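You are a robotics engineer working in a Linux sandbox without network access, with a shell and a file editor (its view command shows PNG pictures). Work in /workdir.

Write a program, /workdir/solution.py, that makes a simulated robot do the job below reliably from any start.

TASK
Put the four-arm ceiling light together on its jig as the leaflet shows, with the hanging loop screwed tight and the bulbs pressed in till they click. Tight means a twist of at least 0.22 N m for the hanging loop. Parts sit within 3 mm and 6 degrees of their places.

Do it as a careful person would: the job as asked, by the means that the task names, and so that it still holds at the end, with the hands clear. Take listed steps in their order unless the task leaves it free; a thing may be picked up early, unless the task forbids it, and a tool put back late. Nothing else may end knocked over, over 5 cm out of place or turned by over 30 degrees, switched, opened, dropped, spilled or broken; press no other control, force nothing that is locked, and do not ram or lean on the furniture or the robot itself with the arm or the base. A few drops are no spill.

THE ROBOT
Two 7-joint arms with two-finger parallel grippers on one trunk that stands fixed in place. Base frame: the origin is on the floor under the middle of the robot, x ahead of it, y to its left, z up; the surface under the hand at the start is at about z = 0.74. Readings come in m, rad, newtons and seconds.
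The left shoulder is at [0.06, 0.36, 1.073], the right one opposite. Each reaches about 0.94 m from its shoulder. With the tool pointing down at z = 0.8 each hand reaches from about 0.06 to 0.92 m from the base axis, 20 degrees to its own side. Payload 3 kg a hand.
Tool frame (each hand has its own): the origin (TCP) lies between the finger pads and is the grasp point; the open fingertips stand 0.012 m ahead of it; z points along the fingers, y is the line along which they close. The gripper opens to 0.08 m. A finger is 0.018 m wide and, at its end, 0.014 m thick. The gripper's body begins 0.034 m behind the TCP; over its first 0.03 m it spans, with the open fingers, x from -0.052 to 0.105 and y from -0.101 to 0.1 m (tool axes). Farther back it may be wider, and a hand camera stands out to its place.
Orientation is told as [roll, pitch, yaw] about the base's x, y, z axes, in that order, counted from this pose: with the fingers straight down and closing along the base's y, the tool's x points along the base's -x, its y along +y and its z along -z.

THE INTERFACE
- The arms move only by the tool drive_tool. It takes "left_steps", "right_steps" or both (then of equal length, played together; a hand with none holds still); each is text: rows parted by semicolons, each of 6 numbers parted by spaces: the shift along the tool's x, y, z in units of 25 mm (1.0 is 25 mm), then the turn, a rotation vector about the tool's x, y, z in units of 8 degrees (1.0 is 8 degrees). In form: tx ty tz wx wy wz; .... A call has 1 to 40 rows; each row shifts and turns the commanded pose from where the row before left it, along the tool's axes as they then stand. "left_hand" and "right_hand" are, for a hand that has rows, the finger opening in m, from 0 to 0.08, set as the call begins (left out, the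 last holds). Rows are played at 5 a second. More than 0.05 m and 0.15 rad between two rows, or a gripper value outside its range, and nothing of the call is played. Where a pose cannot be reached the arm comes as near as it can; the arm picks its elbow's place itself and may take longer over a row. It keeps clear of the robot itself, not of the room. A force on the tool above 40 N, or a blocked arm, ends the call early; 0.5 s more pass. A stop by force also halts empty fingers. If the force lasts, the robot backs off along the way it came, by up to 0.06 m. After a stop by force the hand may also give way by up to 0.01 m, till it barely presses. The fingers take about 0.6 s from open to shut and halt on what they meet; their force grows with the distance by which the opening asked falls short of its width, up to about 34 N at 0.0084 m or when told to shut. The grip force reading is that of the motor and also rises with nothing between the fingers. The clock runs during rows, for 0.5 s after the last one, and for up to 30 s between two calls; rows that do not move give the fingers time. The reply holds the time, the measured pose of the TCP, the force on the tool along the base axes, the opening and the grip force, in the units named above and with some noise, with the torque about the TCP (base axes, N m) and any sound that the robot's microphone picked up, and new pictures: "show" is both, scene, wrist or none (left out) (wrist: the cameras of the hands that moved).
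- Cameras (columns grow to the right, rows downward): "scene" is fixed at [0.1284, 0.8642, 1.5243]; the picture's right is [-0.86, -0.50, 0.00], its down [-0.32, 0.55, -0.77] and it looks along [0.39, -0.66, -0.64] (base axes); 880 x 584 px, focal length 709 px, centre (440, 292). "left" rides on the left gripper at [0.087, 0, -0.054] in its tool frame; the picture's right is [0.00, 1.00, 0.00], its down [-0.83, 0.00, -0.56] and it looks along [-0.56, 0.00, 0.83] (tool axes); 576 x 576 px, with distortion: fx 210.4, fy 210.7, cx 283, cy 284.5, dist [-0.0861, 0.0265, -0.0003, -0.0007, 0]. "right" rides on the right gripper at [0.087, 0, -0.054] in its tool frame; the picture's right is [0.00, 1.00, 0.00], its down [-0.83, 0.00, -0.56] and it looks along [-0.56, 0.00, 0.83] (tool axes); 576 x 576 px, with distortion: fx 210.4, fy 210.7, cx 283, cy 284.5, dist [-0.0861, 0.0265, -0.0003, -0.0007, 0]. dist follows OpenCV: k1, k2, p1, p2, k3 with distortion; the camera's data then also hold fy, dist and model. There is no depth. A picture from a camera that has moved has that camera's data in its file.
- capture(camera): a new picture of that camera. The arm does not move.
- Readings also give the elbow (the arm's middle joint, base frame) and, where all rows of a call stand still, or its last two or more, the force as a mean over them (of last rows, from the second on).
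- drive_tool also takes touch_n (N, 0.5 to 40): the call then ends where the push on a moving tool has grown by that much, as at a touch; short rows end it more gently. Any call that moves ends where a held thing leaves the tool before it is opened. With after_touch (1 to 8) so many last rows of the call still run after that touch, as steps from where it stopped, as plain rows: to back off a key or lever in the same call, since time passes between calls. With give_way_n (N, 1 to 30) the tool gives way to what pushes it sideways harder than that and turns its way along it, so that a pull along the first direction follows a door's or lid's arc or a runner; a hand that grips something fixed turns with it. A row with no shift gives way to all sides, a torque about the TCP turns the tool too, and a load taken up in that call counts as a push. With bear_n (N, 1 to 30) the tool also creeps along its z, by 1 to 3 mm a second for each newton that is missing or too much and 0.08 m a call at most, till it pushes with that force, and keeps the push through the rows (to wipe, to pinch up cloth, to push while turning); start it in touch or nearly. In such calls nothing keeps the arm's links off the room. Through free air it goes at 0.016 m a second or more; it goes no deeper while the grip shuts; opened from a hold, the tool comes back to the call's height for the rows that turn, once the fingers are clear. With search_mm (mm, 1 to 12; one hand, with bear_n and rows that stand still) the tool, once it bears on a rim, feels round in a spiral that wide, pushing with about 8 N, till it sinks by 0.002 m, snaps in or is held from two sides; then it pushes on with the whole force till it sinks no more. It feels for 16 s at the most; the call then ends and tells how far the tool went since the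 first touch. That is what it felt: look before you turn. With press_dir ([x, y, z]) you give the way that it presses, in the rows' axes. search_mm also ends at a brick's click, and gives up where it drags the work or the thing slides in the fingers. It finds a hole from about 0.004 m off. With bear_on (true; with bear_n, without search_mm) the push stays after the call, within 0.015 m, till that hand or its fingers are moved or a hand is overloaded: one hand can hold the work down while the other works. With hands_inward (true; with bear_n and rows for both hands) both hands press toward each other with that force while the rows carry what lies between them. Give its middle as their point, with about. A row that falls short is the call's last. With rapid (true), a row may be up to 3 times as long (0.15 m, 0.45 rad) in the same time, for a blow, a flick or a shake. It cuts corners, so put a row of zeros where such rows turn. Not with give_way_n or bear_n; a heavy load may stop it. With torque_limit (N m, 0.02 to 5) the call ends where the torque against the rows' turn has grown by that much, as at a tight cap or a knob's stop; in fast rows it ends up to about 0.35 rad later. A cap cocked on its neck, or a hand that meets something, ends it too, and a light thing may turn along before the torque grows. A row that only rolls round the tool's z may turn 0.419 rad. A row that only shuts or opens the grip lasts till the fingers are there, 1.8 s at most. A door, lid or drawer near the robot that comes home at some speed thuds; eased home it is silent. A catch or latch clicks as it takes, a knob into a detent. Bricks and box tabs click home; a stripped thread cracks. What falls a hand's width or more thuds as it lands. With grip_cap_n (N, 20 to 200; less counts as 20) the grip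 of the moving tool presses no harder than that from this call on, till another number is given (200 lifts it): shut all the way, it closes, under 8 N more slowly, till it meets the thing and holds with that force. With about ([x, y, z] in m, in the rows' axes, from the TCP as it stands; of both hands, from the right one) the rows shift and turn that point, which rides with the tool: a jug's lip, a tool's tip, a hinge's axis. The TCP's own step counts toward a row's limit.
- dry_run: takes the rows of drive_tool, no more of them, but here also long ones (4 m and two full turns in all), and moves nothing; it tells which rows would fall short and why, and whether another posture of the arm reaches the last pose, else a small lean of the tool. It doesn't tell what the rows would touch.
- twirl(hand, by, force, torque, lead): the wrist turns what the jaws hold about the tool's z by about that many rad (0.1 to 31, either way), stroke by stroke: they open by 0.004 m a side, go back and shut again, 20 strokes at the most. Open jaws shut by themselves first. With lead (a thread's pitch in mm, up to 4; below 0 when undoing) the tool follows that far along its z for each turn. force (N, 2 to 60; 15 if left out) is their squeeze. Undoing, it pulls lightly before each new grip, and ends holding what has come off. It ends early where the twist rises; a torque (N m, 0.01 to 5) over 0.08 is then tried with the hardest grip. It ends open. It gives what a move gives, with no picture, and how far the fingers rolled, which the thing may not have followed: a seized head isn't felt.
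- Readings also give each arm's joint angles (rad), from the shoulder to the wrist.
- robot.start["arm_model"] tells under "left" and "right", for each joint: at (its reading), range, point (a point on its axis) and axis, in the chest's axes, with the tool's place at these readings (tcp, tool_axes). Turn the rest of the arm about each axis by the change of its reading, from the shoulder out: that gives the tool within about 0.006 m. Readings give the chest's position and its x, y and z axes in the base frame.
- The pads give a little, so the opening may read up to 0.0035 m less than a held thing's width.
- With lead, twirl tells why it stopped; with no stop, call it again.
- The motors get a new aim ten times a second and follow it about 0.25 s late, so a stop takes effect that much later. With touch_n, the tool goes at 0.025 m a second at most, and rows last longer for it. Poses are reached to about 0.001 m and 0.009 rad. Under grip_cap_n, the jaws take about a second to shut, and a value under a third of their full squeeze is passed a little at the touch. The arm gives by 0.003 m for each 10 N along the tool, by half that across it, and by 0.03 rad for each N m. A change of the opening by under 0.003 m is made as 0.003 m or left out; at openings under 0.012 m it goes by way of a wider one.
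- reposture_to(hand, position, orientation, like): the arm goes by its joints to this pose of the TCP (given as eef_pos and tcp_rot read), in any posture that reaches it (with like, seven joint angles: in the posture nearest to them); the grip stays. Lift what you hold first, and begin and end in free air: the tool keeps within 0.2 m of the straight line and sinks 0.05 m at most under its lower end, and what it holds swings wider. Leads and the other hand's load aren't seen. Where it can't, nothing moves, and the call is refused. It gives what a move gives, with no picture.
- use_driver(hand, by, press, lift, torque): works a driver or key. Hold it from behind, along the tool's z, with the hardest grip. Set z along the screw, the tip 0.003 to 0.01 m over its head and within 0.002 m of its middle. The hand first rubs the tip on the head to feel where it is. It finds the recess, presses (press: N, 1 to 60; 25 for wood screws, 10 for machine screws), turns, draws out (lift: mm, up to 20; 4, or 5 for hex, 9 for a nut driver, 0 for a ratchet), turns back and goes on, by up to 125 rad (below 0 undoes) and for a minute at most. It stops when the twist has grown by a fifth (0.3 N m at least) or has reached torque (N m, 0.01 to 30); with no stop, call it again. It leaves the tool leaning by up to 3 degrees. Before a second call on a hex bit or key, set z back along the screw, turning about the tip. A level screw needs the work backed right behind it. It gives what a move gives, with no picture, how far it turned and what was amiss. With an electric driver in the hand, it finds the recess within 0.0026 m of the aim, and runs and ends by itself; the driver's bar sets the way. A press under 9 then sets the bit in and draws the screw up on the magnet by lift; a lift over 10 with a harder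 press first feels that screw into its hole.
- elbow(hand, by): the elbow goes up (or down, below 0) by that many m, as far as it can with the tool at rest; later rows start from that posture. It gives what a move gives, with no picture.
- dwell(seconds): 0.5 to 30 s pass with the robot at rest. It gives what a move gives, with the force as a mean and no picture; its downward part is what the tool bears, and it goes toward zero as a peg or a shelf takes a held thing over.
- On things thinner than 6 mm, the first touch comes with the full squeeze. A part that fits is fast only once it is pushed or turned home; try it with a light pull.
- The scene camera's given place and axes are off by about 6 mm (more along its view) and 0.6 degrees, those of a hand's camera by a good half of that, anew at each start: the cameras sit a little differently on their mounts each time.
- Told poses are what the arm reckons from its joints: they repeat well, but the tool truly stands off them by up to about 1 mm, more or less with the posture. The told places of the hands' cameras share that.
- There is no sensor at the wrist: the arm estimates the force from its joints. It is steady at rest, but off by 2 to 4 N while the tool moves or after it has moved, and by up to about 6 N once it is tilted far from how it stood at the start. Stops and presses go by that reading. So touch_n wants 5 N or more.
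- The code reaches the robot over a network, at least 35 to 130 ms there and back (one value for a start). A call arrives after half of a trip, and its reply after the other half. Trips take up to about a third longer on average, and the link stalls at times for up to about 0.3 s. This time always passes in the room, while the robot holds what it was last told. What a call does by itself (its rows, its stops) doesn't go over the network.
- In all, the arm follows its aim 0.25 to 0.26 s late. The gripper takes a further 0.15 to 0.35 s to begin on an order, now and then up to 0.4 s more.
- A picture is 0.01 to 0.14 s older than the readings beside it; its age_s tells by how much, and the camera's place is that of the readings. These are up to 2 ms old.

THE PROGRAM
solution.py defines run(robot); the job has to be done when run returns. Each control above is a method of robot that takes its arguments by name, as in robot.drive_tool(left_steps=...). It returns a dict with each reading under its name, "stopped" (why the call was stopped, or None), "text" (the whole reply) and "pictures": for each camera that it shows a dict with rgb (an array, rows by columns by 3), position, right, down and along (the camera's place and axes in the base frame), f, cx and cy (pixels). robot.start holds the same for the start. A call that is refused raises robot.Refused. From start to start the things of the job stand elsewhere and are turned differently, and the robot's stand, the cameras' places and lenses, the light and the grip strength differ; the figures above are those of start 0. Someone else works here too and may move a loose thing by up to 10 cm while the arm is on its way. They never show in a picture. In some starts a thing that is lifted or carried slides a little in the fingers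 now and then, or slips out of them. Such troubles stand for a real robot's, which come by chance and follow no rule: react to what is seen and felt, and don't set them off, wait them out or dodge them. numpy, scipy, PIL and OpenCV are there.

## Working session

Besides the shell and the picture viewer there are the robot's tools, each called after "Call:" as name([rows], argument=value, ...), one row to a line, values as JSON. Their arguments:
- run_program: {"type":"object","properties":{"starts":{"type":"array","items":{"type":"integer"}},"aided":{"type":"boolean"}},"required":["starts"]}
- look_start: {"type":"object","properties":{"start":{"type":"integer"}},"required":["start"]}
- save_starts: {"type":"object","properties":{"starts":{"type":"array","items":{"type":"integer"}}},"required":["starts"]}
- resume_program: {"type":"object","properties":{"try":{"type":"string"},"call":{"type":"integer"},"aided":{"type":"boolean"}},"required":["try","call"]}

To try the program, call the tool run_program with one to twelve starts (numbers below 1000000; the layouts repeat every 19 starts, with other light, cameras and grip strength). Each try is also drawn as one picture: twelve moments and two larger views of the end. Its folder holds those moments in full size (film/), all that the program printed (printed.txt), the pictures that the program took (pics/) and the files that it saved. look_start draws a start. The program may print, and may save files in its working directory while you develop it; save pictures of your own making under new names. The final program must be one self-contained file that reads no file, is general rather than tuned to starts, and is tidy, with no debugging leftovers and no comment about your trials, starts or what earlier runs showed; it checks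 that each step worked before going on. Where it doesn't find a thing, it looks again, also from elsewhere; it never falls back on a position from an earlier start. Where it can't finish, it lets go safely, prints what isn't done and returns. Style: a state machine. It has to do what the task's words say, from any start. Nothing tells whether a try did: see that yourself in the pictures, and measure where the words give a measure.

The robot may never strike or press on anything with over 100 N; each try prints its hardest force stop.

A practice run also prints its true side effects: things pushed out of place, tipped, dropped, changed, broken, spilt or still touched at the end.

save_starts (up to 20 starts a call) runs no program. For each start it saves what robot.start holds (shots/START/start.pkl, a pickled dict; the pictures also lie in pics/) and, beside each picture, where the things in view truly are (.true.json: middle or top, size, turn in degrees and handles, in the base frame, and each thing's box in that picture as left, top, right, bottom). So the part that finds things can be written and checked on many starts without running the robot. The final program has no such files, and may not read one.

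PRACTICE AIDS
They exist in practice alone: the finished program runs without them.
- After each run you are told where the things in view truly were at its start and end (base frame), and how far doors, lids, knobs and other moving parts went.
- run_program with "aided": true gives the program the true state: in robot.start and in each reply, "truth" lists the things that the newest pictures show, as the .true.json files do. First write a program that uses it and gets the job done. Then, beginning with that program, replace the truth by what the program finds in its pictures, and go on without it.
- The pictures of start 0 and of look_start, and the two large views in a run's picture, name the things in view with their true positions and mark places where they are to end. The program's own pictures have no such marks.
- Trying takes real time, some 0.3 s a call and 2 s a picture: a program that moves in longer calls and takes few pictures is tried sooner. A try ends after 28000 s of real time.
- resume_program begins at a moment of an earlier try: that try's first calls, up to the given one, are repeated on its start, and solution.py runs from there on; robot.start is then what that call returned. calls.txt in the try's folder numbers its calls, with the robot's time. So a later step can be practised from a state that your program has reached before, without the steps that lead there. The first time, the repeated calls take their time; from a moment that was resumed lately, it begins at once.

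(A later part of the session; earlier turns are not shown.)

```bash
cd /workdir; cat src/i_plan.py src/j_bench.py
```

```text
# ---------------------------------------------------------------- planning

class Grip:
    """A way to hold a part, in millimetres and degrees.

    along, aside: where the tool stands, along the part's axis and off it.
    skew: by how much the fingers are turned from closing square across a lying part.
    tips: how far they stay over the bench at least.
    fits: whether the part can be put on the light like this, or only be moved."""

    def __init__(self, along, width, pitch, gap, cost, fits, aside=0, skew=0, tips=2):
        self.along, self.width, self.aside, self.tips = along * MM, width * MM, aside * MM, tips * MM
        self.pitch, self.skew, self.cost, self.fits = pitch * DEG, skew * DEG, cost, fits
        self.opening = min(self.width + 2 * gap * MM, 0.08)

    def tool(self, place, yaw):
        point = apply(place, Z * self.along) + level(yaw + math.pi / 2) * self.aside
        lowest = BENCH + self.tips + 12 * MM * math.cos(self.pitch) + 9 * MM * abs(math.sin(self.pitch))
        return pose(np.r_[point[:2], max(point[2], lowest)], tool_rotation(yaw, self.pitch))

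    def tools(self, place):
        yaws = YAWS if stands(place) else heading(place[:3, 2]) + self.skew + np.array([0, math.pi])
        return [self.tool(place, yaw) for yaw in yaws]


LEANS = (0, -20, 20, -35, 35, 45)
SLIGHT = (0, -12, 12)
YAWS = np.arange(24) * 15 * DEG


def grips(along, width, cost=0.0, pitches=LEANS, fitting=(), **how):
    """Grips at several pitches, with wide and narrow gaps between the open fingers and the part."""
    upright = fitting[0] if fitting else 0
    return [Grip(along, width, pitch, gap, cost + extra + 0.4 * ((pitch - upright * (pitch in fitting)) / 35) ** 2,
                 pitch in fitting, **how)
            for pitch in pitches for gap, extra in ((7, 0), (3.5, 0.8), (2, 2.5))]


def mirrored(along, width, cost, pitches=LEANS, aside=0, skew=0, square=0, tips=2):
    return [grip for sign in (-1, 1)
            for grip in grips(along, width, cost, pitches, aside=sign * aside, skew=square + sign * skew, tips=tips)]


STANDING_GRIPS = {
    ARM: grips(66, 16.9, fitting=LEANS),
    COLUMN: grips(79, 24, fitting=LEANS),
    DISH: (grips(17, 57.4, fitting=LEANS)
           + grips(0, 57.4, 1.5, tips=10)                   # over a leg of the jig
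           + mirrored(0, 4.5, 3, SLIGHT, aside=26.5, tips=10)),     # by the wall
    TUBE: grips(34, 23.5, fitting=LEANS) + grips(47, 23.5, 1.5, (0, -20, 20))}
LYING_GRIPS = {
    ARM: grips(62, 16.9) + mirrored(62, 24, 2, skew=25),
    COLUMN: grips(42, 33.6, fitting=(45,)),
    TUBE: grips(30, 23.5, fitting=(45,)) + grips(20.6, 41.2, 1.5, skew=90),
    LOOP: (grips(8, 20.9, fitting=(45,)) + mirrored(6, 25, 1.5, skew=25)
           + grips(4, 20.9, 3, tips=10) + mirrored(4, 25, 4, skew=25, tips=10)
           + grips(31.7, 32.2, 2, SLIGHT, tips=1) + mirrored(31.7, 32.2, 2, SLIGHT, skew=35, tips=1)    # by the ring
           + grips(24, 47.8, 3, skew=90, tips=1)),          # end to end
    BULB: (grips(29, 24.8, fitting=(45, 35)) + mirrored(28, 31, 1.5, skew=25) + grips(27, 24.8, 3, tips=10)
           + grips(3, 9.4, 2)                               # by the cap
           + grips(29.2, 58.5, 2.5, skew=90) + mirrored(29.2, 58.5, 4, skew=10, square=90)
           + mirrored(29.2, 73, 5, aside=7, square=90) + mirrored(29.2, 73, 5, aside=7, skew=10, square=90)
           + mirrored(29.2, 73, 5, aside=7, skew=-10, square=90))}


def stands(place):
    return place[2, 2] > 0.7


def grips_for(shape, place):
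    return (STANDING_GRIPS if stands(place) else LYING_GRIPS).get(shape, [])


class Move:
    """A plan to take a thing with a hand and to put it at a goal: on a seat of the light, or aside."""

    def __init__(self, cost=np.inf, thing=None, hand=None, grip=None, tool=None, goal=None, seat=None):
        self.cost, self.thing, self.hand, self.grip, self.tool = cost, thing, hand, grip, tool
        self.goal, self.seat = goal, seat

    @property
    def hold(self):
        """The pose of the thing in the tool frame."""
        return inverse(self.tool) @ self.thing.place


def cheapest(moves):
    return min([Move(), *moves], key=lambda move: move.cost)


def takes(hands, thing, terrain, fitting=False, enough=0.0):
    """The ways in which the hands can take a thing, the best first.

    Grips that cost more in themselves than one already found, by over enough, are left out."""
    choice, moves = [grip for grip in grips_for(thing.shape, thing.place) if grip.fits or not fitting], []
    for tier in sorted({int(grip.cost) for grip in choice}):
        if cheapest(moves).cost + enough < tier:
            break
        batch = [(grip, np.array(grip.tools(thing.place))) for grip in choice if int(grip.cost) == tier]
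        used = [grip for grip, tools in batch for _ in tools]
        costs = np.concatenate([grip.cost + crowding(tools, terrain, finger_points(grip.opening)) for grip, tools in batch])
        tools = np.vstack([tools for _, tools in batch])
        for failed in thing.failures:
            costs += 3 * (np.abs(tools - failed).max((1, 2)) < 0.3)
        for hand in hands:
            moves += [Move(cost + 0.25 * hand.parked, thing, hand, grip, tool)
                      for cost, grip, tool in zip(strain(hand.chain, tools, terrain, costs), used, tools) if cost < np.inf]
    return sorted(moves, key=lambda move: move.cost)


def distinct(moves, count):
    """The first moves that differ in their hand or in how the thing sits in it, apart from a round thing's turn."""
    chosen = []
    for move in moves:
        axes = slice(0 if move.thing.shape is ARM else 2, 3)
        if len(chosen) < count and all(other.hand is not move.hand or np.abs(other.hold - move.hold)[:3, axes].max() > 0.1
                                       for other in chosen):
            chosen.append(move)
    return chosen


def best_seating(hand, shape, holds, seats, terrain):
    """Of all holds (with their costs), seats and turns on them the least awkward: its cost, hold, goal and seat."""
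    spins = [pose(rotation=turn(Z * yaw)) for yaw in ([0] if shape is ARM else YAWS)]
    ways = [(k, seat.place @ spin, seat) for k in range(len(holds)) for seat in seats for spin in spins]
    tools = np.array([goal @ inverse(holds[k][1]) for k, goal, _ in ways])
    costs = crowding(tools, terrain, seats=np.array([goal[:3, 3] for _, goal, _ in ways]))
    costs = strain(hand.chain, tools, terrain, costs + [holds[k][0] for k, _, _ in ways])
    return costs.min(), *ways[costs.argmin()]


def plan_fitting(hands, thing, seats, terrain):
    """The best move that takes a thing straight to one of the seats."""
    best, options = Move(), takes(hands, thing, terrain, True, 2)
    if thing.shape is ARM:
        for move in options:
            move.cost += 2.5 * (move.hold[0, 0] > 0.55)     # its bar would be hidden behind the fingers
    options = distinct(sorted(options, key=lambda move: move.cost), 80 if thing.shape is ARM else 8)
    for hand in hands:
        own = [move for move in options if move.hand is hand and move.cost < best.cost]
        if own:
            cost, k, goal, seat = best_seating(hand, thing.shape, [(m.cost, m.hold) for m in own], seats, terrain)
            best = cheapest([best, Move(cost, thing, hand, own[k].grip, own[k].tool, goal, seat)])
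    return best


def open_spots(terrain, bare, radius, middle):
    """Spots of the bare bench with room for a thing of this radius, the roomiest and nearest first."""
    room = cv2.distanceTransform(np.uint8(np.pad(bare & (terrain.top == 0), 1)), cv2.DIST_L2, 5)[1:-1, 1:-1] * CELL
    spots = MAP_LOW + np.argwhere(np.ones_like(room[::10, ::10])) * 10 * CELL
    room = room[::10, ::10].ravel() - radius
    worth = np.where(room > 0.025, np.minimum(room, 0.07) - 0.06 * np.linalg.norm(spots - middle[:2], axis=1), -np.inf)
    chosen = []
    while len(chosen) < 16 and worth.max() > -np.inf:
        chosen.append(spots[worth.argmax()])
        worth[np.linalg.norm(spots - chosen[-1], axis=1) < 0.085] = -np.inf
    return chosen


def plan_aside(hands, thing, seats, terrain, later_terrain, bare):
    """The best move that sets a thing down where it can be taken later and fitted to one of the seats."""
    options, best = distinct(takes(hands, thing, terrain, enough=2), 12), Move()
    spots = open_spots(later_terrain, bare, thing.shape.radius, thing.middle) if options else []
    for rest in [rest for rest in RESTS if rest.shape is thing.shape and rest.slack <= 1 and spots]:
        places = np.array([rest.at(spot, yaw) for spot in spots for yaw in YAWS[::2]])
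        if stands(thing.place) and not stands(places[0]):
            continue
        later = np.min([cost_from(hand, thing.shape, places, seats, later_terrain) for hand in hands], 0)
        later = later + np.linalg.norm(places[:, :2, 3] - thing.middle[:2], axis=1)
        for take in options:
            if take.cost + later.min() + 0.3 < best.cost:
                tools = places @ inverse(take.hold)
                costs = take.cost + later + crowding(tools, terrain, finger_points(take.grip.opening))
                costs = strain(take.hand.chain, tools, terrain, costs)
                best = cheapest([best, Move(costs.min(), thing, take.hand, take.grip, take.tool, places[costs.argmin()])])
    return best


def cost_from(hand, shape, places, seats, terrain):
    """What it would cost a hand to fit a part from each of the places (twelve headings at each spot)."""
    grip = min(grips_for(shape, places[0]), key=lambda grip: (not grip.fits, grip.cost))
    tools = np.array([grip.tool(place, heading(place[:3, 0 if stands(place) else 2])) for place in places])
    costs = strain(hand.chain, tools, terrain, crowding(tools, terrain, finger_points(grip.opening)))
    if stands(places[0]):
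        costs = np.repeat(costs.reshape(-1, 12).min(1), 12)
    if not grip.fits:
        return costs + 5
    spins = [pose(rotation=turn(Z * yaw)) for yaw in (YAWS if shape is ARM else [0])]
    holds = [(0, inverse(tools[0]) @ places[0] @ spin) for spin in spins]
    return costs + min(best_seating(hand, shape, holds, seats, terrain)[0], 4)


def viewpoints(hands, spot, terrain, count):
    """The hand that can best look at a spot of the bench from several sides, with its poses."""
    tools = np.array([pose(np.r_[spot[:2], BENCH + height] - back * level(yaw), tool_rotation(yaw))
                      for back, height in ((0.04, 0.16), (0.05, 0.23), (0.17, 0.19), (0.28, 0.24)) for yaw in YAWS])
    eyes = tools[:, :3, 3] + 0.087 * tools[:, :3, 0]
    near = crowding(tools, terrain, finger_points(0.08)) + 6 * np.linalg.norm(eyes - np.r_[spot[:2], BENCH], axis=1)
    choices = []
    for hand in hands:
        costs, chosen, total = strain(hand.chain, tools, terrain, near), [], 0
        for _ in range(count):
            best = costs.argmin()
            chosen, total = chosen + [tools[best]] * int(costs[best] < np.inf), total + min(costs[best], 20)
            costs = costs + 3 * np.exp(-(np.linalg.norm(eyes - eyes[best], axis=1) / 0.12) ** 2)
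        order = np.argsort(hand.chain.solve(chosen)[0][:, 6]) if chosen else []
        choices.append((total + 1.5 * hand.parked, hand, [chosen[k] for k in order]))
    return min(choices, key=lambda choice: choice[0])[1:]


def plan_screwing(hands, ring, terrain):
    """The hand that can best turn the loop in half turns, and the yaw at which its strokes end."""
    tools = np.array([pose(ring, tool_rotation(yaw)) for yaw in YAWS])
    choices = []
    for hand in hands:
        costs = strain(hand.chain, tools, terrain, crowding(tools, terrain))
        for k, yaw in enumerate(YAWS):
            choices.append((np.roll(costs, 3 - k)[:17].max(), hand, yaw))
    return min(choices, key=lambda choice: choice[0])[1:]


# --------------------------------------------------------------- the bench

NAMES = {ARM: "arm", COLUMN: "column", LOOP: "hanging loop", DISH: "dish", TUBE: "candle tube", BULB: "bulb"}
ORDER = list(NAMES)
WANTED = {JIG: 1, RACK: 1, SLEEVE: 1, ARM: 4, COLUMN: 1, LOOP: 1, DISH: 4, TUBE: 4, BULB: 4}
EASY = 3.0      # a move of this cost is made without looking for a better way
SHOWN = 0.33    # the share of its outline by which a thing is seen to be where it was
HARD = 6.0      # over this cost, neighbours are moved to make room


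class Seat:
    """The place of one part on the light.  It rests on the part of another seat, or on the jig."""

    def __init__(self, jig, shape, offset, under=None):
        self.jig, self.shape, self.offset, self.under = jig, shape, offset, under
        self.part = None

    @property
    def place(self):
        return self.jig.place @ self.offset


class Bench:
    """All that is known of the bench: fixtures, loose parts and the light so far."""

    def __init__(self, things, clutter=None, bare=None):
        self.things, self.clutter, self.bare = things, clutter, bare
        self.open_to_the_end = []
        self.jig = next(thing for thing in things if thing.shape is JIG)
        arms = [Seat(self.jig, ARM, pose(level(a) * SOCKET_RADIUS + Z * POST_TOP, turn(Z * a))) for a in QUARTERS]
        column = Seat(self.jig, COLUMN, pose(Z * HUB_TOP))
        self.seats = [*arms, column, Seat(self.jig, LOOP, pose(Z * (HUB_TOP + COLUMN_TOP)), column)]
        for shape, height in ((DISH, CUP_TOP), (TUBE, DISH_FLOOR), (BULB, BULB_FOOT)):
            self.seats += [Seat(self.jig, shape, arm.offset @ pose(Z * height), arm) for arm in arms]

    def loose(self, *shapes):
        fitted = [seat.part for seat in self.seats]
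        return [thing for thing in self.things if thing.shape in (shapes or ORDER) and thing not in fitted]

    def open_seats(self, *shapes):
        return [seat for seat in self.seats if seat.part is None and seat.shape in (shapes or ORDER)]

    def missing(self):
        counts = {shape: count - sum(thing.shape is shape for thing in self.things) for shape, count in WANTED.items()}
        return {shape: count for shape, count in counts.items() if count > 0}

    def missing_parts(self):
        return [shape for shape in self.missing() if shape in ORDER]

    def forget(self, thing):
        self.things.remove(thing)
        for seat in self.seats:
            seat.part = None if seat.part is thing else seat.part

    def support(self, thing, views, ways):
        """Fits a thing to the views, which moves it only if they show it.  None if it is out of their sight."""
        others = around([other for other in self.things if other is not thing], thing.middle)
        in_sight = Outline(thing.shape, thing.place, views, others).levers
        if len(in_sight) < 25:
            return None
        place, support = measure(thing.shape, thing.place, views, ways, others)
        if support > SHOWN:
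            thing.place = place
        return support

    def recheck(self, views, things):
        """Forgets those of the things that are no longer where the views should show them, and returns them."""
        gone = []
        for thing in things:
            near = best_views(views, thing.middle, 3)
            support = self.support(thing, near, thing.rest.ways(thing.place, 2 * MM))
            if support is not None and support < SHOWN:
                gone.append(thing)
        for thing in gone:
            self.forget(thing)
        return gone

    def update(self, views, low, high):
        """Brings what is known between two corners of the bench up to date."""
        movable = self.loose(*ORDER, RACK, SLEEVE)
        self.recheck(views, [thing for thing in movable if np.all((low < thing.middle[:2]) & (thing.middle[:2] < high))])
        self.things += find(views, self.missing(), low, high, self.things)

    def terrain(self, *without):
        return Terrain(self.clutter, [thing for thing in self.things if thing not in without])

    def terrain_in_turn(self, thing, *without):
        """The terrain round a part once the light has grown up to its step."""
        steps = ORDER[:ORDER.index(thing.shape) + (WANTED[thing.shape] > 1)]
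        grown = self.open_seats(*steps) if steps else []
        return Terrain(self.clutter, [t for t in self.things if t is not thing and t not in without] + grown)

    def aside(self, hands, thing):
        return plan_aside(hands, thing, self.open_seats(thing.shape), self.terrain(thing),
                          self.terrain_in_turn(thing), self.bare)

    def freeing_move(self, hands, thing, cost):
        """A move that sets aside a neighbour which makes a part hard or impossible to take, or None."""
        near = sorted((other for other in self.loose() if other is not thing and other.set_aside < 2),
                      key=lambda other: np.linalg.norm(other.middle - thing.middle))
        near = [other for other in near if np.linalg.norm(other.middle - thing.middle) < 0.19]
        for gone in [[other] for other in near] + [near] * (len(near) > 1):
            freed = cheapest(takes(hands, thing, self.terrain(thing, *gone))).cost
            if freed + EASY < cost:
                move = cheapest(self.aside(hands, other) for other in gone)
                if freed + move.cost + 1 < cost:
                    return move
        return None

    def aside_or_freeing(self, hands, thing):
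        move = self.aside(hands, thing)
        return (self.freeing_move(hands, thing, move.cost) if move.cost > HARD else None) or move

    def clearing_move(self, hands):
        """A move that takes a part out of the way before the light shuts it in, or None."""
        for thing in self.loose():
            if apart(thing.middle, self.jig.middle) > 0.3 or thing in self.open_to_the_end:
                continue
            gone = self.loose(*ORDER[:ORDER.index(thing.shape)]) if thing.shape is not ARM else []
            later = cheapest(takes(hands, thing, self.terrain_in_turn(thing, *gone))).cost
            if later > EASY:
                move = self.aside_or_freeing(hands, thing)
                if move.cost < later:
                    return move
            self.open_to_the_end.append(thing)
        return None

    def fitting_move(self, hands):
        """The best move for the step that the light has come to: it fits a part or helps to."""
        shape = self.open_seats()[0].shape
        seats, parts = self.open_seats(shape), self.loose(shape)
        direct = Move()
        for thing in parts:
            direct = cheapest([direct, plan_fitting(hands, thing, seats, self.terrain(thing))])
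            if direct.cost < EASY / 2:
                break
        if direct.cost < EASY:
            return direct
        relay = cheapest(self.aside_or_freeing(hands, thing) for thing in parts if thing.set_aside < 3)
        return direct if direct.cost < relay.cost + 2 else relay
```

```bash
cd /workdir; cat src/z_run.py; cat dev/hooks.py dev/build.py dev/dev.sh
```

```text
# ------------------------------------------------------- the state machine

class State(enum.Enum):
    SURVEY = "look over the whole bench"
    SEARCH = "look round one spot for what has moved or fallen"
    CHOOSE = "plan the next move"
    APPROACH = "go over a part and measure it"
    GRASP = "take it"
    CARRY = "bring it over its goal"
    SET_DOWN = "put it on the bench"
    INSERT = "line it up and lower it onto its seat"
    PRESS = "press a bulb till it clicks"
    RELEASE = "let go and see that it sits"
    SCREW = "run the loop down its thread"
    TIGHTEN = "tighten it"
    INSPECT = "look the finished light over"
    FINISH = "clear the hands and report"
    DONE = "done"


# Poses of the left hand (x, y, z, yaw, pitch) from which the bench is looked over, and those of a second look.
SURVEYS = [[(0.45, 0.52, 1.04, 0, 0), (0.58, 0.68, 1.06, 0, 0), (0.70, 0.50, 1.03, -80, 0), (0.70, 0.32, 1.03, -160, 0),
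            (0.66, 0.10, 1.03, 70, 0), (0.76, 0.32, 1.04, 0, -15), (0.50, 0.20, 0.98, 0, -30), (0.48, 0.14, 1.0, 0, 10)],
           [(0.42, 0.62, 1.0, -30, 0), (0.62, 0.56, 1.03, -130, 0), (0.74, 0.42, 1.04, -40, 0), (0.72, 0.16, 1.03, -90, 0),
            (0.56, 0.24, 1.0, -170, 0), (0.62, 0.02, 1.03, 0, 0), (0.50, 0.30, 1.0, 80, 0), (0.40, 0.30, 1.0, 0, 0)]]
BENCH_LOW, BENCH_HIGH = np.array([0.30, -0.82]), np.array([1.0, 0.68])
HOVER = 0.07        # the height from which a part is measured before it is taken
ENTRY = {ARM: 24 * MM, COLUMN: 96 * MM, LOOP: 11 * MM, DISH: 46 * MM, TUBE: 42 * MM, BULB: 10.5 * MM}   # over the seat
THREAD = 6.5 * MM   # how far over its seat the loop rests before it is screwed down
PITCH = 1 * MM
RING_GRIP = 44.7 * MM   # the height of the tool over the loop's foot while it turns the ring
TIGHT = 0.44        # N m, with room for the error of the reading


def unseen_terrain():
    """What is kept clear of before the bench has been seen."""
    ahead = np.arange(MAP_LOW[0], MAP_HIGH[0] - CELL / 2, CELL)
    heights = np.interp(ahead, [0.58, 0.64, 0.82, 0.88], [0.16, 0.25, 0.25, 0.28])
    return Terrain(np.repeat(heights[:, None], round((MAP_HIGH[1] - MAP_LOW[1]) / CELL), 1), [])


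class Job:
    """Each state is a method that returns the next state."""

    def __init__(self, robot):
        self.hands = [Hand(robot, side) for side in SIDES]
        self.bench = None
        self.calibrated = set()
        self.move = None        # the move under way
        self.hold = None        # the pose of the held part in the tool frame
        self.held_width = 0.0
        self.spot = None        # where to search
        self.screwer = None
        self.idle_twist = 0.0
        self.tight = False
        self.unclicked = set()  # seats whose bulb was not heard to click
        self.counts = collections.Counter()

    def run(self, state=State.SURVEY):
        while state is not State.DONE:
            self.counts[state] += 1
            state = getattr(self, state.name.lower())()

    # ---- moving

    def terrain(self):
        if self.bench is None:
            return unseen_terrain()
        return self.bench.terrain(*[self.move.thing] * (self.hold is not None))

    def follow_route(self, hand, end, opening=None):
        near = finger_points(round(max(opening or 0, hand.width), 3))
        laden = self.hold is not None and hand is self.move.hand
        if laden:
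            near = np.vstack([near, apply(self.hold, self.move.thing.shape.points[::2])])
        path = route(hand.chain, hand.aim, end, self.terrain(), near)
        return path is not None and hand.drive(path, stride=0.025 if laden else 0.04, opening=opening)

    def park(self, hand):
        if not hand.parked:
            self.follow_route(hand, hand.parking)
            hand.straighten()

    def travel(self, hand, end, opening=None):
        """Takes a hand to a pose by a safe route, while the other one waits aside."""
        for other in self.hands:
            if other is not hand:
                self.park(other)
        return self.follow_route(hand, end, opening)

    def views_from(self, hand, tools):
        return [hand.look() for tool in tools if self.travel(hand, tool, 0.08)]

    def still_holds(self):
        return self.move.hand.width > 0.5 * self.held_width

    def dropped(self):
        """Sets off the search for a part that has left the fingers."""
        hand, thing = self.move.hand, self.move.thing
        self.spot, self.hold = apply(hand.tool @ self.hold, thing.shape.middle), None
        print(f"The {NAMES[thing.shape]} slipped out of the fingers.")
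        self.bench.forget(thing)
        hand.rise(0.04)
        return State.SEARCH

    def abandoned(self):
        """Gives up a way of taking a part, before it is lifted."""
        self.move.thing.failures.append(self.move.tool)
        return State.CHOOSE

    def put_back(self):
        """Gives up a move with the part in the fingers: it returns to where it lay."""
        self.move.thing.failures.append(self.move.tool)
        self.move.goal, self.move.seat = self.move.thing.place, None
        return State.CARRY

    # ---- looking

    def survey(self):
        seen = {hand: [] for hand in self.hands}
        for poses in SURVEYS:
            for hand in sorted(self.hands, key=lambda hand: hand.parked):
                seen[hand] += self.views_from(hand, [hand.mirrored(*spot) for spot in poses])
                if hand not in self.calibrated and (mount := calibrate(seen[hand])) is not None:
                    hand.mount = mount
                    self.calibrated.add(hand)
            views = sum(seen.values(), [])
            if self.bench is None:
                things = find(views, WANTED, BENCH_LOW, BENCH_HIGH)
                if not any(thing.shape is JIG for thing in things):
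                    continue
                self.bench = Bench(things)
            else:
                self.bench.update(views, BENCH_LOW, BENCH_HIGH)
            self.bench.clutter, self.bench.bare = map_clutter(views, self.bench.things)
            if len(self.calibrated) == 2 and not self.bench.missing_parts():
                break
        return State.CHOOSE if self.bench else State.FINISH

    def search(self):
        views = []
        for count, reach in ((3, 0.17), (6, 0.3)):
            hand, tools = viewpoints(self.hands, self.spot, self.terrain(), count)
            views += self.views_from(hand, [tool for tool in tools if all(np.abs(tool - v.tool).max() > 0.02 for v in views)])
            low, high = np.maximum(self.spot[:2] - reach, BENCH_LOW), np.minimum(self.spot[:2] + reach, BENCH_HIGH)
            self.bench.update(views, low, high)
            if not self.bench.missing_parts():
                return State.CHOOSE
        return State.SURVEY if self.counts[State.SURVEY] < 5 else State.CHOOSE

    def choose(self):
        seats = self.bench.open_seats()
        if not self.tight and (not seats or ORDER.index(seats[0].shape) > ORDER.index(LOOP)):
            return State.SCREW if self.counts[State.SCREW] < 7 else State.FINISH
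        if not seats:
            return State.INSPECT
        if self.counts[State.CHOOSE] > 90:
            return State.FINISH
        self.move = self.bench.clearing_move(self.hands) or self.bench.fitting_move(self.hands)
        if self.move.thing is None:
            self.counts["no move"] += 1
            return State.SURVEY if self.counts["no move"] < 2 else State.FINISH
        return State.APPROACH

    # ---- taking a part

    def approach(self):
        move = self.move
        hand, thing, planned = move.hand, move.thing, move.thing.place
        if not self.travel(hand, shifted(move.tool, Z * HOVER), move.grip.opening):
            self.park(hand)
            return self.abandoned()
        view = hand.look()
        near = [other for other in self.bench.loose() if other is not thing and apart(other.middle, thing.middle) < 0.1]
        support = self.bench.support(thing, [view], thing.rest.ways(planned, 3 * MM))
        if support is None or support < SHOWN or self.bench.recheck([view], near):
            self.spot = thing.middle
            thing.failures += [move.tool] * (support is None or support < SHOWN)
            return State.SEARCH
        axis = 0 if stands(planned) else 2
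        swung = wrap(heading(thing.place[:3, axis]) - heading(planned[:3, axis]))
        if apart(thing.middle, apply(planned, thing.shape.middle)) > 5 * MM or abs(swung) > 10 * DEG:
            return State.CHOOSE
        move.tool = move.grip.tool(thing.place, yaw_of(move.tool) + swung)
        return State.GRASP

    def grasp(self):
        move = self.move
        hand, grip = move.hand, move.grip
        hand.drive([shifted(move.tool, Z * (HOVER - 0.012))], stride=0.012)
        reached = hand.lower(move.tool) < 3 * MM
        if reached:
            hand.grip(0)
        exact = not (grip.aside or grip.skew)
        if not reached or hand.width < 1.5 * MM or exact and abs(hand.width - grip.width + MM) > 3 * MM:
            hand.grip(grip.opening)
            hand.rise(HOVER)
            return self.abandoned()
        self.hold, self.held_width = inverse(hand.tool) @ move.thing.place, hand.width
        if exact:
            self.hold[1, 3] -= apply(self.hold, Z * grip.along)[1]
        hand.rise(0.035 if move.thing.place[2, 3] < BENCH + 0.03 else 0.06, rest=1)
        return State.CARRY if self.still_holds() else self.dropped()

    def carry(self):
        move = self.move
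        above = ENTRY[move.thing.shape] + 0.018 if move.seat else 0.03
        end = shifted(move.goal @ inverse(self.hold), Z * above)
        arrived = self.travel(move.hand, end)
        if not arrived:
            move.hand.drive([], rest=2)
            arrived = self.still_holds() and self.travel(move.hand, end)
        if not self.still_holds():
            return self.dropped()
        if arrived:
            return State.INSERT if move.seat else State.SET_DOWN
        return self.put_back() if move.goal is not move.thing.place else State.FINISH

    def measure_hold(self, view):
        """Measures how the part sits in the fingers.  Tells whether the view shows it there."""
        shape = self.move.thing.shape
        for off in (1, 4):
            ways = shifts(X * off * MM, Y * 0.4 * MM, Z * off * MM) + turns(np.zeros(3), Y * off * 2.5 * DEG, X * 0.6 * DEG)
            ways += turns(self.hold[:3, 3], self.hold[:3, 2] * off * 1.5 * DEG) if shape in (ARM, LOOP) else []
            hold, support = measure(shape, self.hold, [view], ways, carried=True)
            if support > SHOWN:
                self.hold = hold
                return True
        return False

    def tool_for(self, goal):
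        """The pose of the tool that puts the held part upright at a goal."""
        if self.move.thing.shape is ARM:
            return goal @ inverse(self.hold)
        tool = self.move.hand.tool
        part = tool @ self.hold
        return shifted(turned_about(tool, turn_onto(part[:3, 2], Z), part[:3, 3]), goal[:3, 3] - part[:3, 3])

    # ---- putting it down

    def set_down(self):
        move = self.move
        hand, thing = move.hand, move.thing
        tool, view = move.goal @ inverse(self.hold), hand.look()
        if stands(move.goal) and not move.grip.aside and self.measure_hold(view):
            tool = self.tool_for(move.goal)
        hand.drive([shifted(tool, Z * 0.025)], stride=0.012)
        hand.lower(shifted(tool, -Z * 4 * MM), touch=5)
        if not self.still_holds():
            return self.dropped()
        place = hand.tool @ self.hold
        hand.grip(min(hand.width + 16 * MM, 0.08))
        self.hold = None
        hand.rise(HOVER)
        thing.rest, thing.place = resting(thing.shape, place)
        thing.failures = thing.failures if move.goal is thing.place else []
        thing.set_aside += 1
        support = self.bench.support(thing, [hand.look()], thing.rest.ways(thing.place, 5 * MM))
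        self.spot = thing.middle
        return State.CHOOSE if support is not None and support > SHOWN else State.SEARCH

    def measure_seat(self, seat, views, others):
        """Where the views show a seat to be, by the jig or the part under it; or None."""
        base = seat.under.part if seat.under else self.bench.jig
        nominal = seat.under.place if seat.under else base.place
        ways = shifts(X * MM, Y * MM, Z * 0.3 * MM) + turns(self.bench.jig.middle, Z * 0.4 * DEG)
        others = others + around([thing for thing in self.bench.things if thing not in (base, seat.part, self.move.thing)],
                                 seat.place[:3, 3])
        place, support = measure(base.shape, nominal, views, ways, others)
        return place @ inverse(nominal) @ seat.place if support > SHOWN else None

    def line_up(self):
        """Brings the held part just over its entry.  Returns the pose of the tool with the part on its seat."""
        move = self.move
        hand, shape, tool = move.hand, move.thing.shape, None
        for above in (7 * MM, 4 * MM, 4 * MM):
            view = hand.look()
            if not self.still_holds() or not self.measure_hold(view):
                return None
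            goal = self.measure_seat(move.seat, [view], [(shape, view.tool @ self.hold)])
            move.goal = move.goal if goal is None else pose(goal[:3, 3], (goal if shape is ARM else move.goal)[:3, :3])
            before, tool = tool, self.tool_for(move.goal)
            over = shifted(tool, Z * (ENTRY[shape] + above))
            if apart(over[:3, 3], hand.tool[:3, 3]) > 2 * MM or over[2, 3] > hand.tool[2, 3]:
                hand.drive([pose(np.r_[over[:2, 3], max(over[2, 3], hand.aim[2, 3])], over[:3, :3])], stride=0.006)
            hand.lower(over)
            if before is not None and np.linalg.norm((tool - before)[:3, 3]) < 1.5 * MM:
                break
        return tool

    def insert(self):
        move = self.move
        hand, shape = move.hand, move.thing.shape
        seated = (THREAD if shape is LOOP else 0) + 2.5 * MM
        for _ in range(3):
            tool = self.line_up()
            if tool is None:
                break
            bottom = shifted(tool, -Z * 4 * MM)
            gap = hand.lower(bottom) - 4 * MM
            if gap > max(ENTRY[shape] - 5 * MM, seated) and self.still_holds():
                hand.drive([], rest=2, bear_n=8, search_mm=4, press_dir=(-Z @ hand.tool[:3, :3]).tolist())
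                hand.aim = hand.tool
                bottom = pose(np.r_[hand.tool[:2, 3], bottom[2, 3]], bottom[:3, :3])
            if gap > seated and self.still_holds():
                gap = hand.lower(bottom, touch=10) - 4 * MM
            if not self.still_holds():
                return State.RELEASE
            if gap < max(ENTRY[shape] - 10 * MM, seated):
                return State.PRESS if shape is BULB else State.RELEASE
            hand.rise(ENTRY[shape] + 0.012 - gap)
        return self.put_back() if self.still_holds() else self.dropped()

    def push_for_click(self, hand, travel):
        """Pushes down in short steps till a click is heard or the force is all that a bulb needs."""
        hand.heard_click = False
        for _ in range(round(travel / (2 * MM))):
            hand.drive([shifted(hand.aim, -Z * 2 * MM)], stride=0.002, rest=2)
            if hand.heard_click or hand.stopped or hand.force[2] > 35:
                break
        hand.drive([hand.tool], stride=0.004)
        return hand.heard_click

    def press(self):
        self.unclicked.discard(self.move.seat)
        if not self.push_for_click(self.move.hand, 0.022):
            self.unclicked.add(self.move.seat)
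        return State.RELEASE

    def release(self):
        move = self.move
        hand, thing, seat = move.hand, move.thing, move.seat
        place, self.hold = hand.tool @ self.hold, None
        hand.grip(move.grip.opening)
        hand.rise(0.045)
        view = hand.look()
        goal = self.measure_seat(seat, [view], [(thing.shape, seat.place)])
        goal = shifted(move.goal if goal is None else goal, Z * THREAD * (thing.shape is LOOP))
        thing.place = goal if thing.shape is ARM else pose(goal[:3, 3], turn(Z * heading(place[:3, 0])))
        thing.rest, seat.part = UPRIGHT[thing.shape], thing
        ways = shifts(X * 0.6 * MM, Y * 0.6 * MM, Z * 2 * MM) + turns(goal[:3, 3], X * DEG, Y * DEG)
        ways += turns(goal[:3, 3], Z * (8 if thing.shape is LOOP else 0.5) * DEG)
        support = self.bench.support(thing, [view], ways)
        if support is not None and support > SHOWN and np.linalg.norm((thing.place - goal)[:3, 3]) < 3 * MM:
            return State.CHOOSE
        print(f"The {NAMES[thing.shape]} does not sit on its seat.")
        self.spot = thing.middle
        self.bench.forget(thing)
        return State.SEARCH

    # ---- the hanging loop

    def screw(self):
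        loop = next(seat.part for seat in self.bench.seats if seat.shape is LOOP)
        ring = np.r_[self.bench.jig.place[:2, 3], loop.place[2, 3] + RING_GRIP]
        lowest = BENCH + HUB_TOP + COLUMN_TOP + RING_GRIP
        hand, last = plan_screwing(self.hands, ring, self.bench.terrain(loop))
        self.screwer = hand

        def over_ring():
            ahead = (heading(loop.place[:3, 0]) - last) % math.pi
            return ahead, pose(np.r_[loop.place[:2, 3], ring[2]], tool_rotation(last + ahead))

        if not self.travel(hand, shifted(over_ring()[1], Z * 0.05), 0.046):
            return State.CHOOSE
        ways = shifts(X * MM, Y * MM, Z * MM) + turns(loop.place[:3, 3], Z * 8 * DEG)
        self.bench.support(loop, [hand.look()], ways)
        ahead, tool = over_ring()
        hand.spin(wrap(yaw_of(hand.aim) - last - math.pi / 2) + math.pi / 2 - ahead, 0.3)
        hand.drive([shifted(tool, Z * 0.03)], stride=0.012)
        hand.lower(tool)
        for _ in range(22):
            self.idle_twist = hand.torque[2]
            hand.grip(0)
            if not 2.5 * MM < hand.width < 8 * MM:
                break
            if not self.stroke(hand, ahead):
                return State.TIGHTEN
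            hand.grip(0.046)
            hand.spin(-math.pi, 0.4, rest=1)
            hand.settle()
            tool = shifted(tool, -Z * min(PITCH * ahead / (2 * math.pi), tool[2, 3] - lowest))
            ahead = math.pi
            hand.drive([pose(tool[:3, 3], tool_rotation(last + ahead))], stride=0.004)
        hand.grip(0.046)
        hand.rise(0.05)
        return State.CHOOSE

    def stroke(self, hand, angle):
        """Turns the loop on by an angle.  Tells whether it still runs freely."""
        for _ in range(3):
            before = yaw_of(hand.tool)
            if hand.spin(angle, 0.2, torque_limit=0.28):
                return True
            angle -= abs(wrap(yaw_of(hand.tool) - before))
        return False

    def tighten(self):
        hand = self.screwer
        seat = next(seat for seat in self.bench.seats if seat.shape is LOOP)
        loop = seat.part
        for _ in range(14):
            hand.spin(0.05, 0.02, rest=3)
            twist = hand.torque[2]
            if twist - self.idle_twist > TIGHT or hand.width > 9 * MM or hand.stopped:
                break
        loop.place = pose(np.r_[loop.place[:2, 3], seat.place[2, 3]], turn(Z * yaw_of(hand.tool)))
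        hand.drive([], rest=4, opening=0.046)
        twist -= hand.torque[2]
        hand.rise(0.045)
        ways = shifts(X * 0.5 * MM, Y * 0.5 * MM, Z * 3 * MM) + turns(loop.place[:3, 3], Z * 8 * DEG)
        self.bench.support(loop, [hand.look()], ways)
        self.tight = twist > 0.32 and loop.place[2, 3] - seat.place[2, 3] < 2.5 * MM
        return State.CHOOSE

    # ---- the end

    def inspect(self):
        hand, tools = viewpoints(self.hands, self.bench.jig.middle, self.terrain(), 4)
        views = self.views_from(hand, tools)
        for seat in self.bench.seats:
            ways = shifts(X * MM, Y * MM, Z * MM) + turns(seat.part.middle, X * DEG, Y * DEG)
            support = self.bench.support(seat.part, views, ways)
        return State.FINISH

    def finish(self):
        if self.hold is not None:
            self.move.hand.grip(self.move.grip.opening)
            self.hold = None
        for hand in self.hands:
            self.park(hand)
        for hand in self.hands:
            self.follow_route(hand, hand.mirrored(0.45, 0.25, 1.15))
        if self.bench is None:
            print("Not done: the jig was not found, so nothing was put together.")
            return State.DONE
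        undone = [f"{count} x {NAMES[shape]} not fitted"
                  for shape, count in collections.Counter(seat.shape for seat in self.bench.open_seats()).items()]
        undone += ["the hanging loop is not tight"] * (not self.tight)
        undone += [f"{len(self.unclicked)} x bulb not heard to click"] * bool(self.unclicked)
        print("Not done: " + "; ".join(undone) + "." if undone else "The light is put together.")
        return State.DONE


def run(robot):
    cv2.setNumThreads(1)
    Job(robot).run()
# ---- dev hooks: logging and checkpoints (not part of the final program)
import pickle,os,time,io,traceback,resource
np.set_printoptions(precision=1,suppress=True,linewidth=220)
DEV=dict(call=0,t=0.0,truth=[],job=None,f=None,t0=time.time(),looks={})
SHAPES=dict(JIG=JIG,RACK=RACK,SLEEVE=SLEEVE,ARM=ARM,COLUMN=COLUMN,LOOP=LOOP,DISH=DISH,TUBE=TUBE,BULB=BULB)
SN={v:k for k,v in SHAPES.items()}
def log(*a):
    if DEV['f'] is None:DEV['f']=open('log.txt','a')
    print(f"[{DEV['call']:4d} {DEV['t']:6.0f}]",*a,file=DEV['f'],flush=True)
def statics():
    S={('shape',k):v for k,v in SHAPES.items()}
    S.update({('rest',i):r for i,r in enumerate(RESTS)});S.update({('up',SN[k]):r for k,r in UPRIGHT.items()})
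    S.update({('state',s.name):s for s in State})
    return S
def dump(obj,robot):
    ids={id(v):k for k,v in statics().items()};ids[id(robot)]=('robot',0)
    class P(pickle.Pickler):
        def persistent_id(s,o):
            if isinstance(o,type) and globals().get(o.__name__) is o:return ('class',o.__name__)
            if isinstance(o,dict) and 'pictures' in o:return ('reply',0)
            return ids.get(id(o))
    b=io.BytesIO();P(b,2).dump(obj);return __import__('zlib').compress(b.getvalue(),1)
def load(data,robot):
    S=statics();S['robot',0]=robot;S['reply',0]=robot.start if robot else {}
    class U(pickle.Unpickler):
        def persistent_load(s,k):return globals()[k[1]] if k[0]=='class' else S[tuple(k)]
    return U(io.BytesIO(__import__('zlib').decompress(data))).load()
class Spy:
    def __init__(s,robot):s._r=robot;s.start=robot.start;s.Refused=robot.Refused
    def __getattr__(s,name):
        def call(**k):
            try:r=getattr(s._r,name)(**k)
            except s.Refused as e:
                log('REFUSED',name,e);raise
            DEV['call']+=1;DEV['t']=r['time']
            if r.get('pictures'):DEV['truth']=r.get('truth',[])
            extra=[l for l in r['text'].split('\n') if l and not l.startswith(('stops so','left_','right_','time','chest','left joints','right joints','picture'))]
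            side=k.get('hand') or ('left' if 'left_steps' in k else 'right')
            opts={a:(np.round(b,4).tolist() if not isinstance(b,str) else b) for a,b in k.items() if not a.endswith('_steps')}
            n=len(k.get(side+'_steps','').split(';'))
            with open('moves.txt','a') as f:
                print(f"[{DEV['call']:4d} {DEV['t']:6.1f}]",name[:5],side[0],n,opts,'->',np.array(r[side+'_eef_pos'])*1e3,np.degrees(r[side+'_tcp_rot']),'F',np.array(r.get(side+'_mean force',r[side+'_wrist_force'])),'T',r[side+'_torque'],'w',round(r[side+'_width']*1e3,1),'q',r[side+'_joint angles'],extra or '',file=f)
            if extra and not any('as much as was asked' in e for e in extra):log('   !',[e[:150] for e in extra])
            return r
        return call
def true_centre(shape,place):
    return apply(place,{ARM:np.array([-.04375,0,.0375]),BULB:Z*.028,COLUMN:Z*.0425,DISH:Z*.007,TUBE:Z*.0205}.get(shape,shape.middle))
def vs_truth(shape,place):
    key={ARM:'arm',BULB:'bulb',COLUMN:'column',DISH:'dish',TUBE:'tube',LOOP:'loop'}.get(shape)
    c=true_centre(shape,place);T=[t for t in DEV['truth'] if key and key in t['name']]
    if not T:return ''
    t=min(T,key=lambda t:np.linalg.norm(t['centre']-c))
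    s=f"ERR {(c-t['centre'])*1e3} tilt {math.degrees(angle_between(place[:3,2],Z)):.1f}/{t['tilt']}"
    if shape is ARM:s+=f" dyaw {math.degrees(wrap(heading(place[:3,0])-t['yaw']*DEG)):.1f}"
    return s
def wrapm(cls,name,after):
    f=getattr(cls,name)
    def g(s,*a,**k):
        r=f(s,*a,**k);after(s,r,*a,**k);return r
    setattr(cls,name,g)
def _look(h,v):
    R=v.told[:3,:3]
    with open('looks.pkl','ab') as f:
        pickle.dump(dict(call=DEV['call'],side=h.side,pic=dict(position=v.told[:3,3],right=R[:,0],down=R[:,1],along=R[:,2],f=v.focal[0],fy=v.focal[1],cx=v.centre[0],cy=v.centre[1],dist=v.lens),tool=v.tool,opening=v.opening,mount=h.mount,truth=DEV['truth']),f)
wrapm(Hand,'look',_look)
_settle=Hand.settle
def settle(h):
    e=(h.tool-h.aim)[:3,3]*1e3;r=np.degrees(turn_vector(h.tool[:3,:3]@h.aim[:3,:3].T))
    log('    settle',e,r)
    _settle(h)
Hand.settle=settle
wrapm(Job,'tighten',lambda j,r:log('  NOTE tight',j.tight,'idle',j.idle_twist))
wrapm(Bench,'support',lambda b,r,t,*a,**k:log('    support',SN[t.shape],t.middle*1e3,None if r is None else round(r,2),vs_truth(t.shape,t.place)))
_measure=measure
def measure(shape,place,views,ways,*a,**k):
    r=_measure(shape,place,views,ways,*a,**k);DEV['last']=(r[1],(r[0]-place)[:3,3]*1e3,np.degrees(turn_vector(r[0][:3,:3]@place[:3,:3].T)))
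    return r
def last():return 'sup %.2f moved %s %s'%DEV['last']
wrapm(Job,'measure_hold',lambda j,r,v,*a:log('    hold',r,last(),vs_truth(j.move.thing.shape,v.tool@j.hold)))
wrapm(Job,'measure_seat',lambda j,r,seat,*a:log('    seat',last(),None if r is None else r[:3,3]*1e3))
wrapm(Hand,'lower',lambda h,r,tool,*a,**k:log('    lower gap %.1f'%(r*1e3),'xy',(h.tool-tool)[:2,3]*1e3,'F',h.force,'stop' if h.stopped else ''))
wrapm(Hand,'grip',lambda h,r,o:o==0 and log('    grip w %.1f'%(h.width*1e3)))
wrapm(Job,'follow_route',lambda j,r,h,end,*a,**k:r or log('    ROUTE FAILED',h.side,end[:3,3]*1e3,h.stopped))
def describe(m):
    if m.thing is None:return 'no move'
    g=m.grip
    return f"{m.hand.side} {SN[m.thing.shape]} {m.thing.middle*1e3} cost {m.cost:.1f} along {g.along*1e3:.0f} aside {g.aside*1e3:.0f} skew {g.skew/DEG:.0f} pitch {g.pitch/DEG:.0f} open {g.opening*1e3:.0f} yaw {yaw_of(m.tool)/DEG:.0f} -> {'SEAT' if m.seat else 'ASIDE'} {m.goal[:3,3]*1e3}"
def dev_step(job,state,robot):
    os.makedirs('ck',exist_ok=True)
    if DEV['call']!=DEV.get('ckcall'):
        DEV['ckcall']=DEV['call'];open(f"ck/{DEV['call']}_{DEV['t']:.1f}.ck",'wb').write(dump((job,state,DEV['call']),robot))
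    c=time.process_time();log(state.name)
    return c
def _wrap_state(name):
    f=getattr(Job,name)
    def g(job):
        c=dev_step(job,State[name.upper()],DEV['robot'])
        try:r=f(job)
        except Exception:
            log(traceback.format_exc());raise
        if name=='inspect':log('  INSPECTED')
        if name=='choose' and r is State.APPROACH:log('  MOVE',describe(job.move),'cpu %.1f'%(time.process_time()-c))
        if name in('survey','search') and job.bench:log('  missing',{SN[k]:v for k,v in job.bench.missing().items()},'cal',len(job.calibrated),'cpu %.1f'%(time.process_time()-c))
        if name in('survey',) and job.bench:
            for t in job.bench.things:log('     ',SN[t.shape],t.middle*1e3,'%.2f'%t.score,'tilt %.0f'%math.degrees(angle_between(t.place[:3,2],Z)))
        return r
    setattr(Job,name,g)
for _s in State:
    if _s is not State.DONE:_wrap_state(_s.name.lower())
_print=print
def print(*a,**k):
    if 'file' not in k:log('PRINT',*a)
    _print(*a,**k)
def run(robot):
    cv2.setNumThreads(1);robot=DEV['robot']=Spy(robot);DEV['t']=robot.start['time']
    if robot.start['time']>0:
        import glob
        folder=open('/workdir/dev/resume.txt').read().split()[0]
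        f,=glob.glob(f"/workdir/runs/{folder}*/ck/*_{robot.start['time']:.1f}.ck")
        job,state,DEV['call']=load(open(f,'rb').read(),robot)
        robot.start['arm_model']=pickle.load(open('/workdir/shots/0/start.pkl','rb'))['arm_model']
        for k,v in Job(robot).__dict__.items():job.__dict__.setdefault(k,v)
        job.run(state)
    else:Job(robot).run()
    log('END real %.0f cpu %.0f mem %d'%(time.time()-DEV['t0'],time.process_time(),resource.getrusage(0).ru_maxrss/1024))
import glob,sys
parts=sorted(glob.glob('/workdir/src/[a-y]_*.py'))
s=''.join(open(f).read() for f in parts)
if len(sys.argv)>1:
    for f in sys.argv[1:]:s+='\n\n'+open(f).read()
else: s+=open('/workdir/src/z_run.py').read()
open('/workdir/solution.py','w').write(s)
print(len(s.splitlines()),'lines')
cd /workdir; python dev/build.py src/z_run.py dev/hooks.py && python -c "import solution"
```

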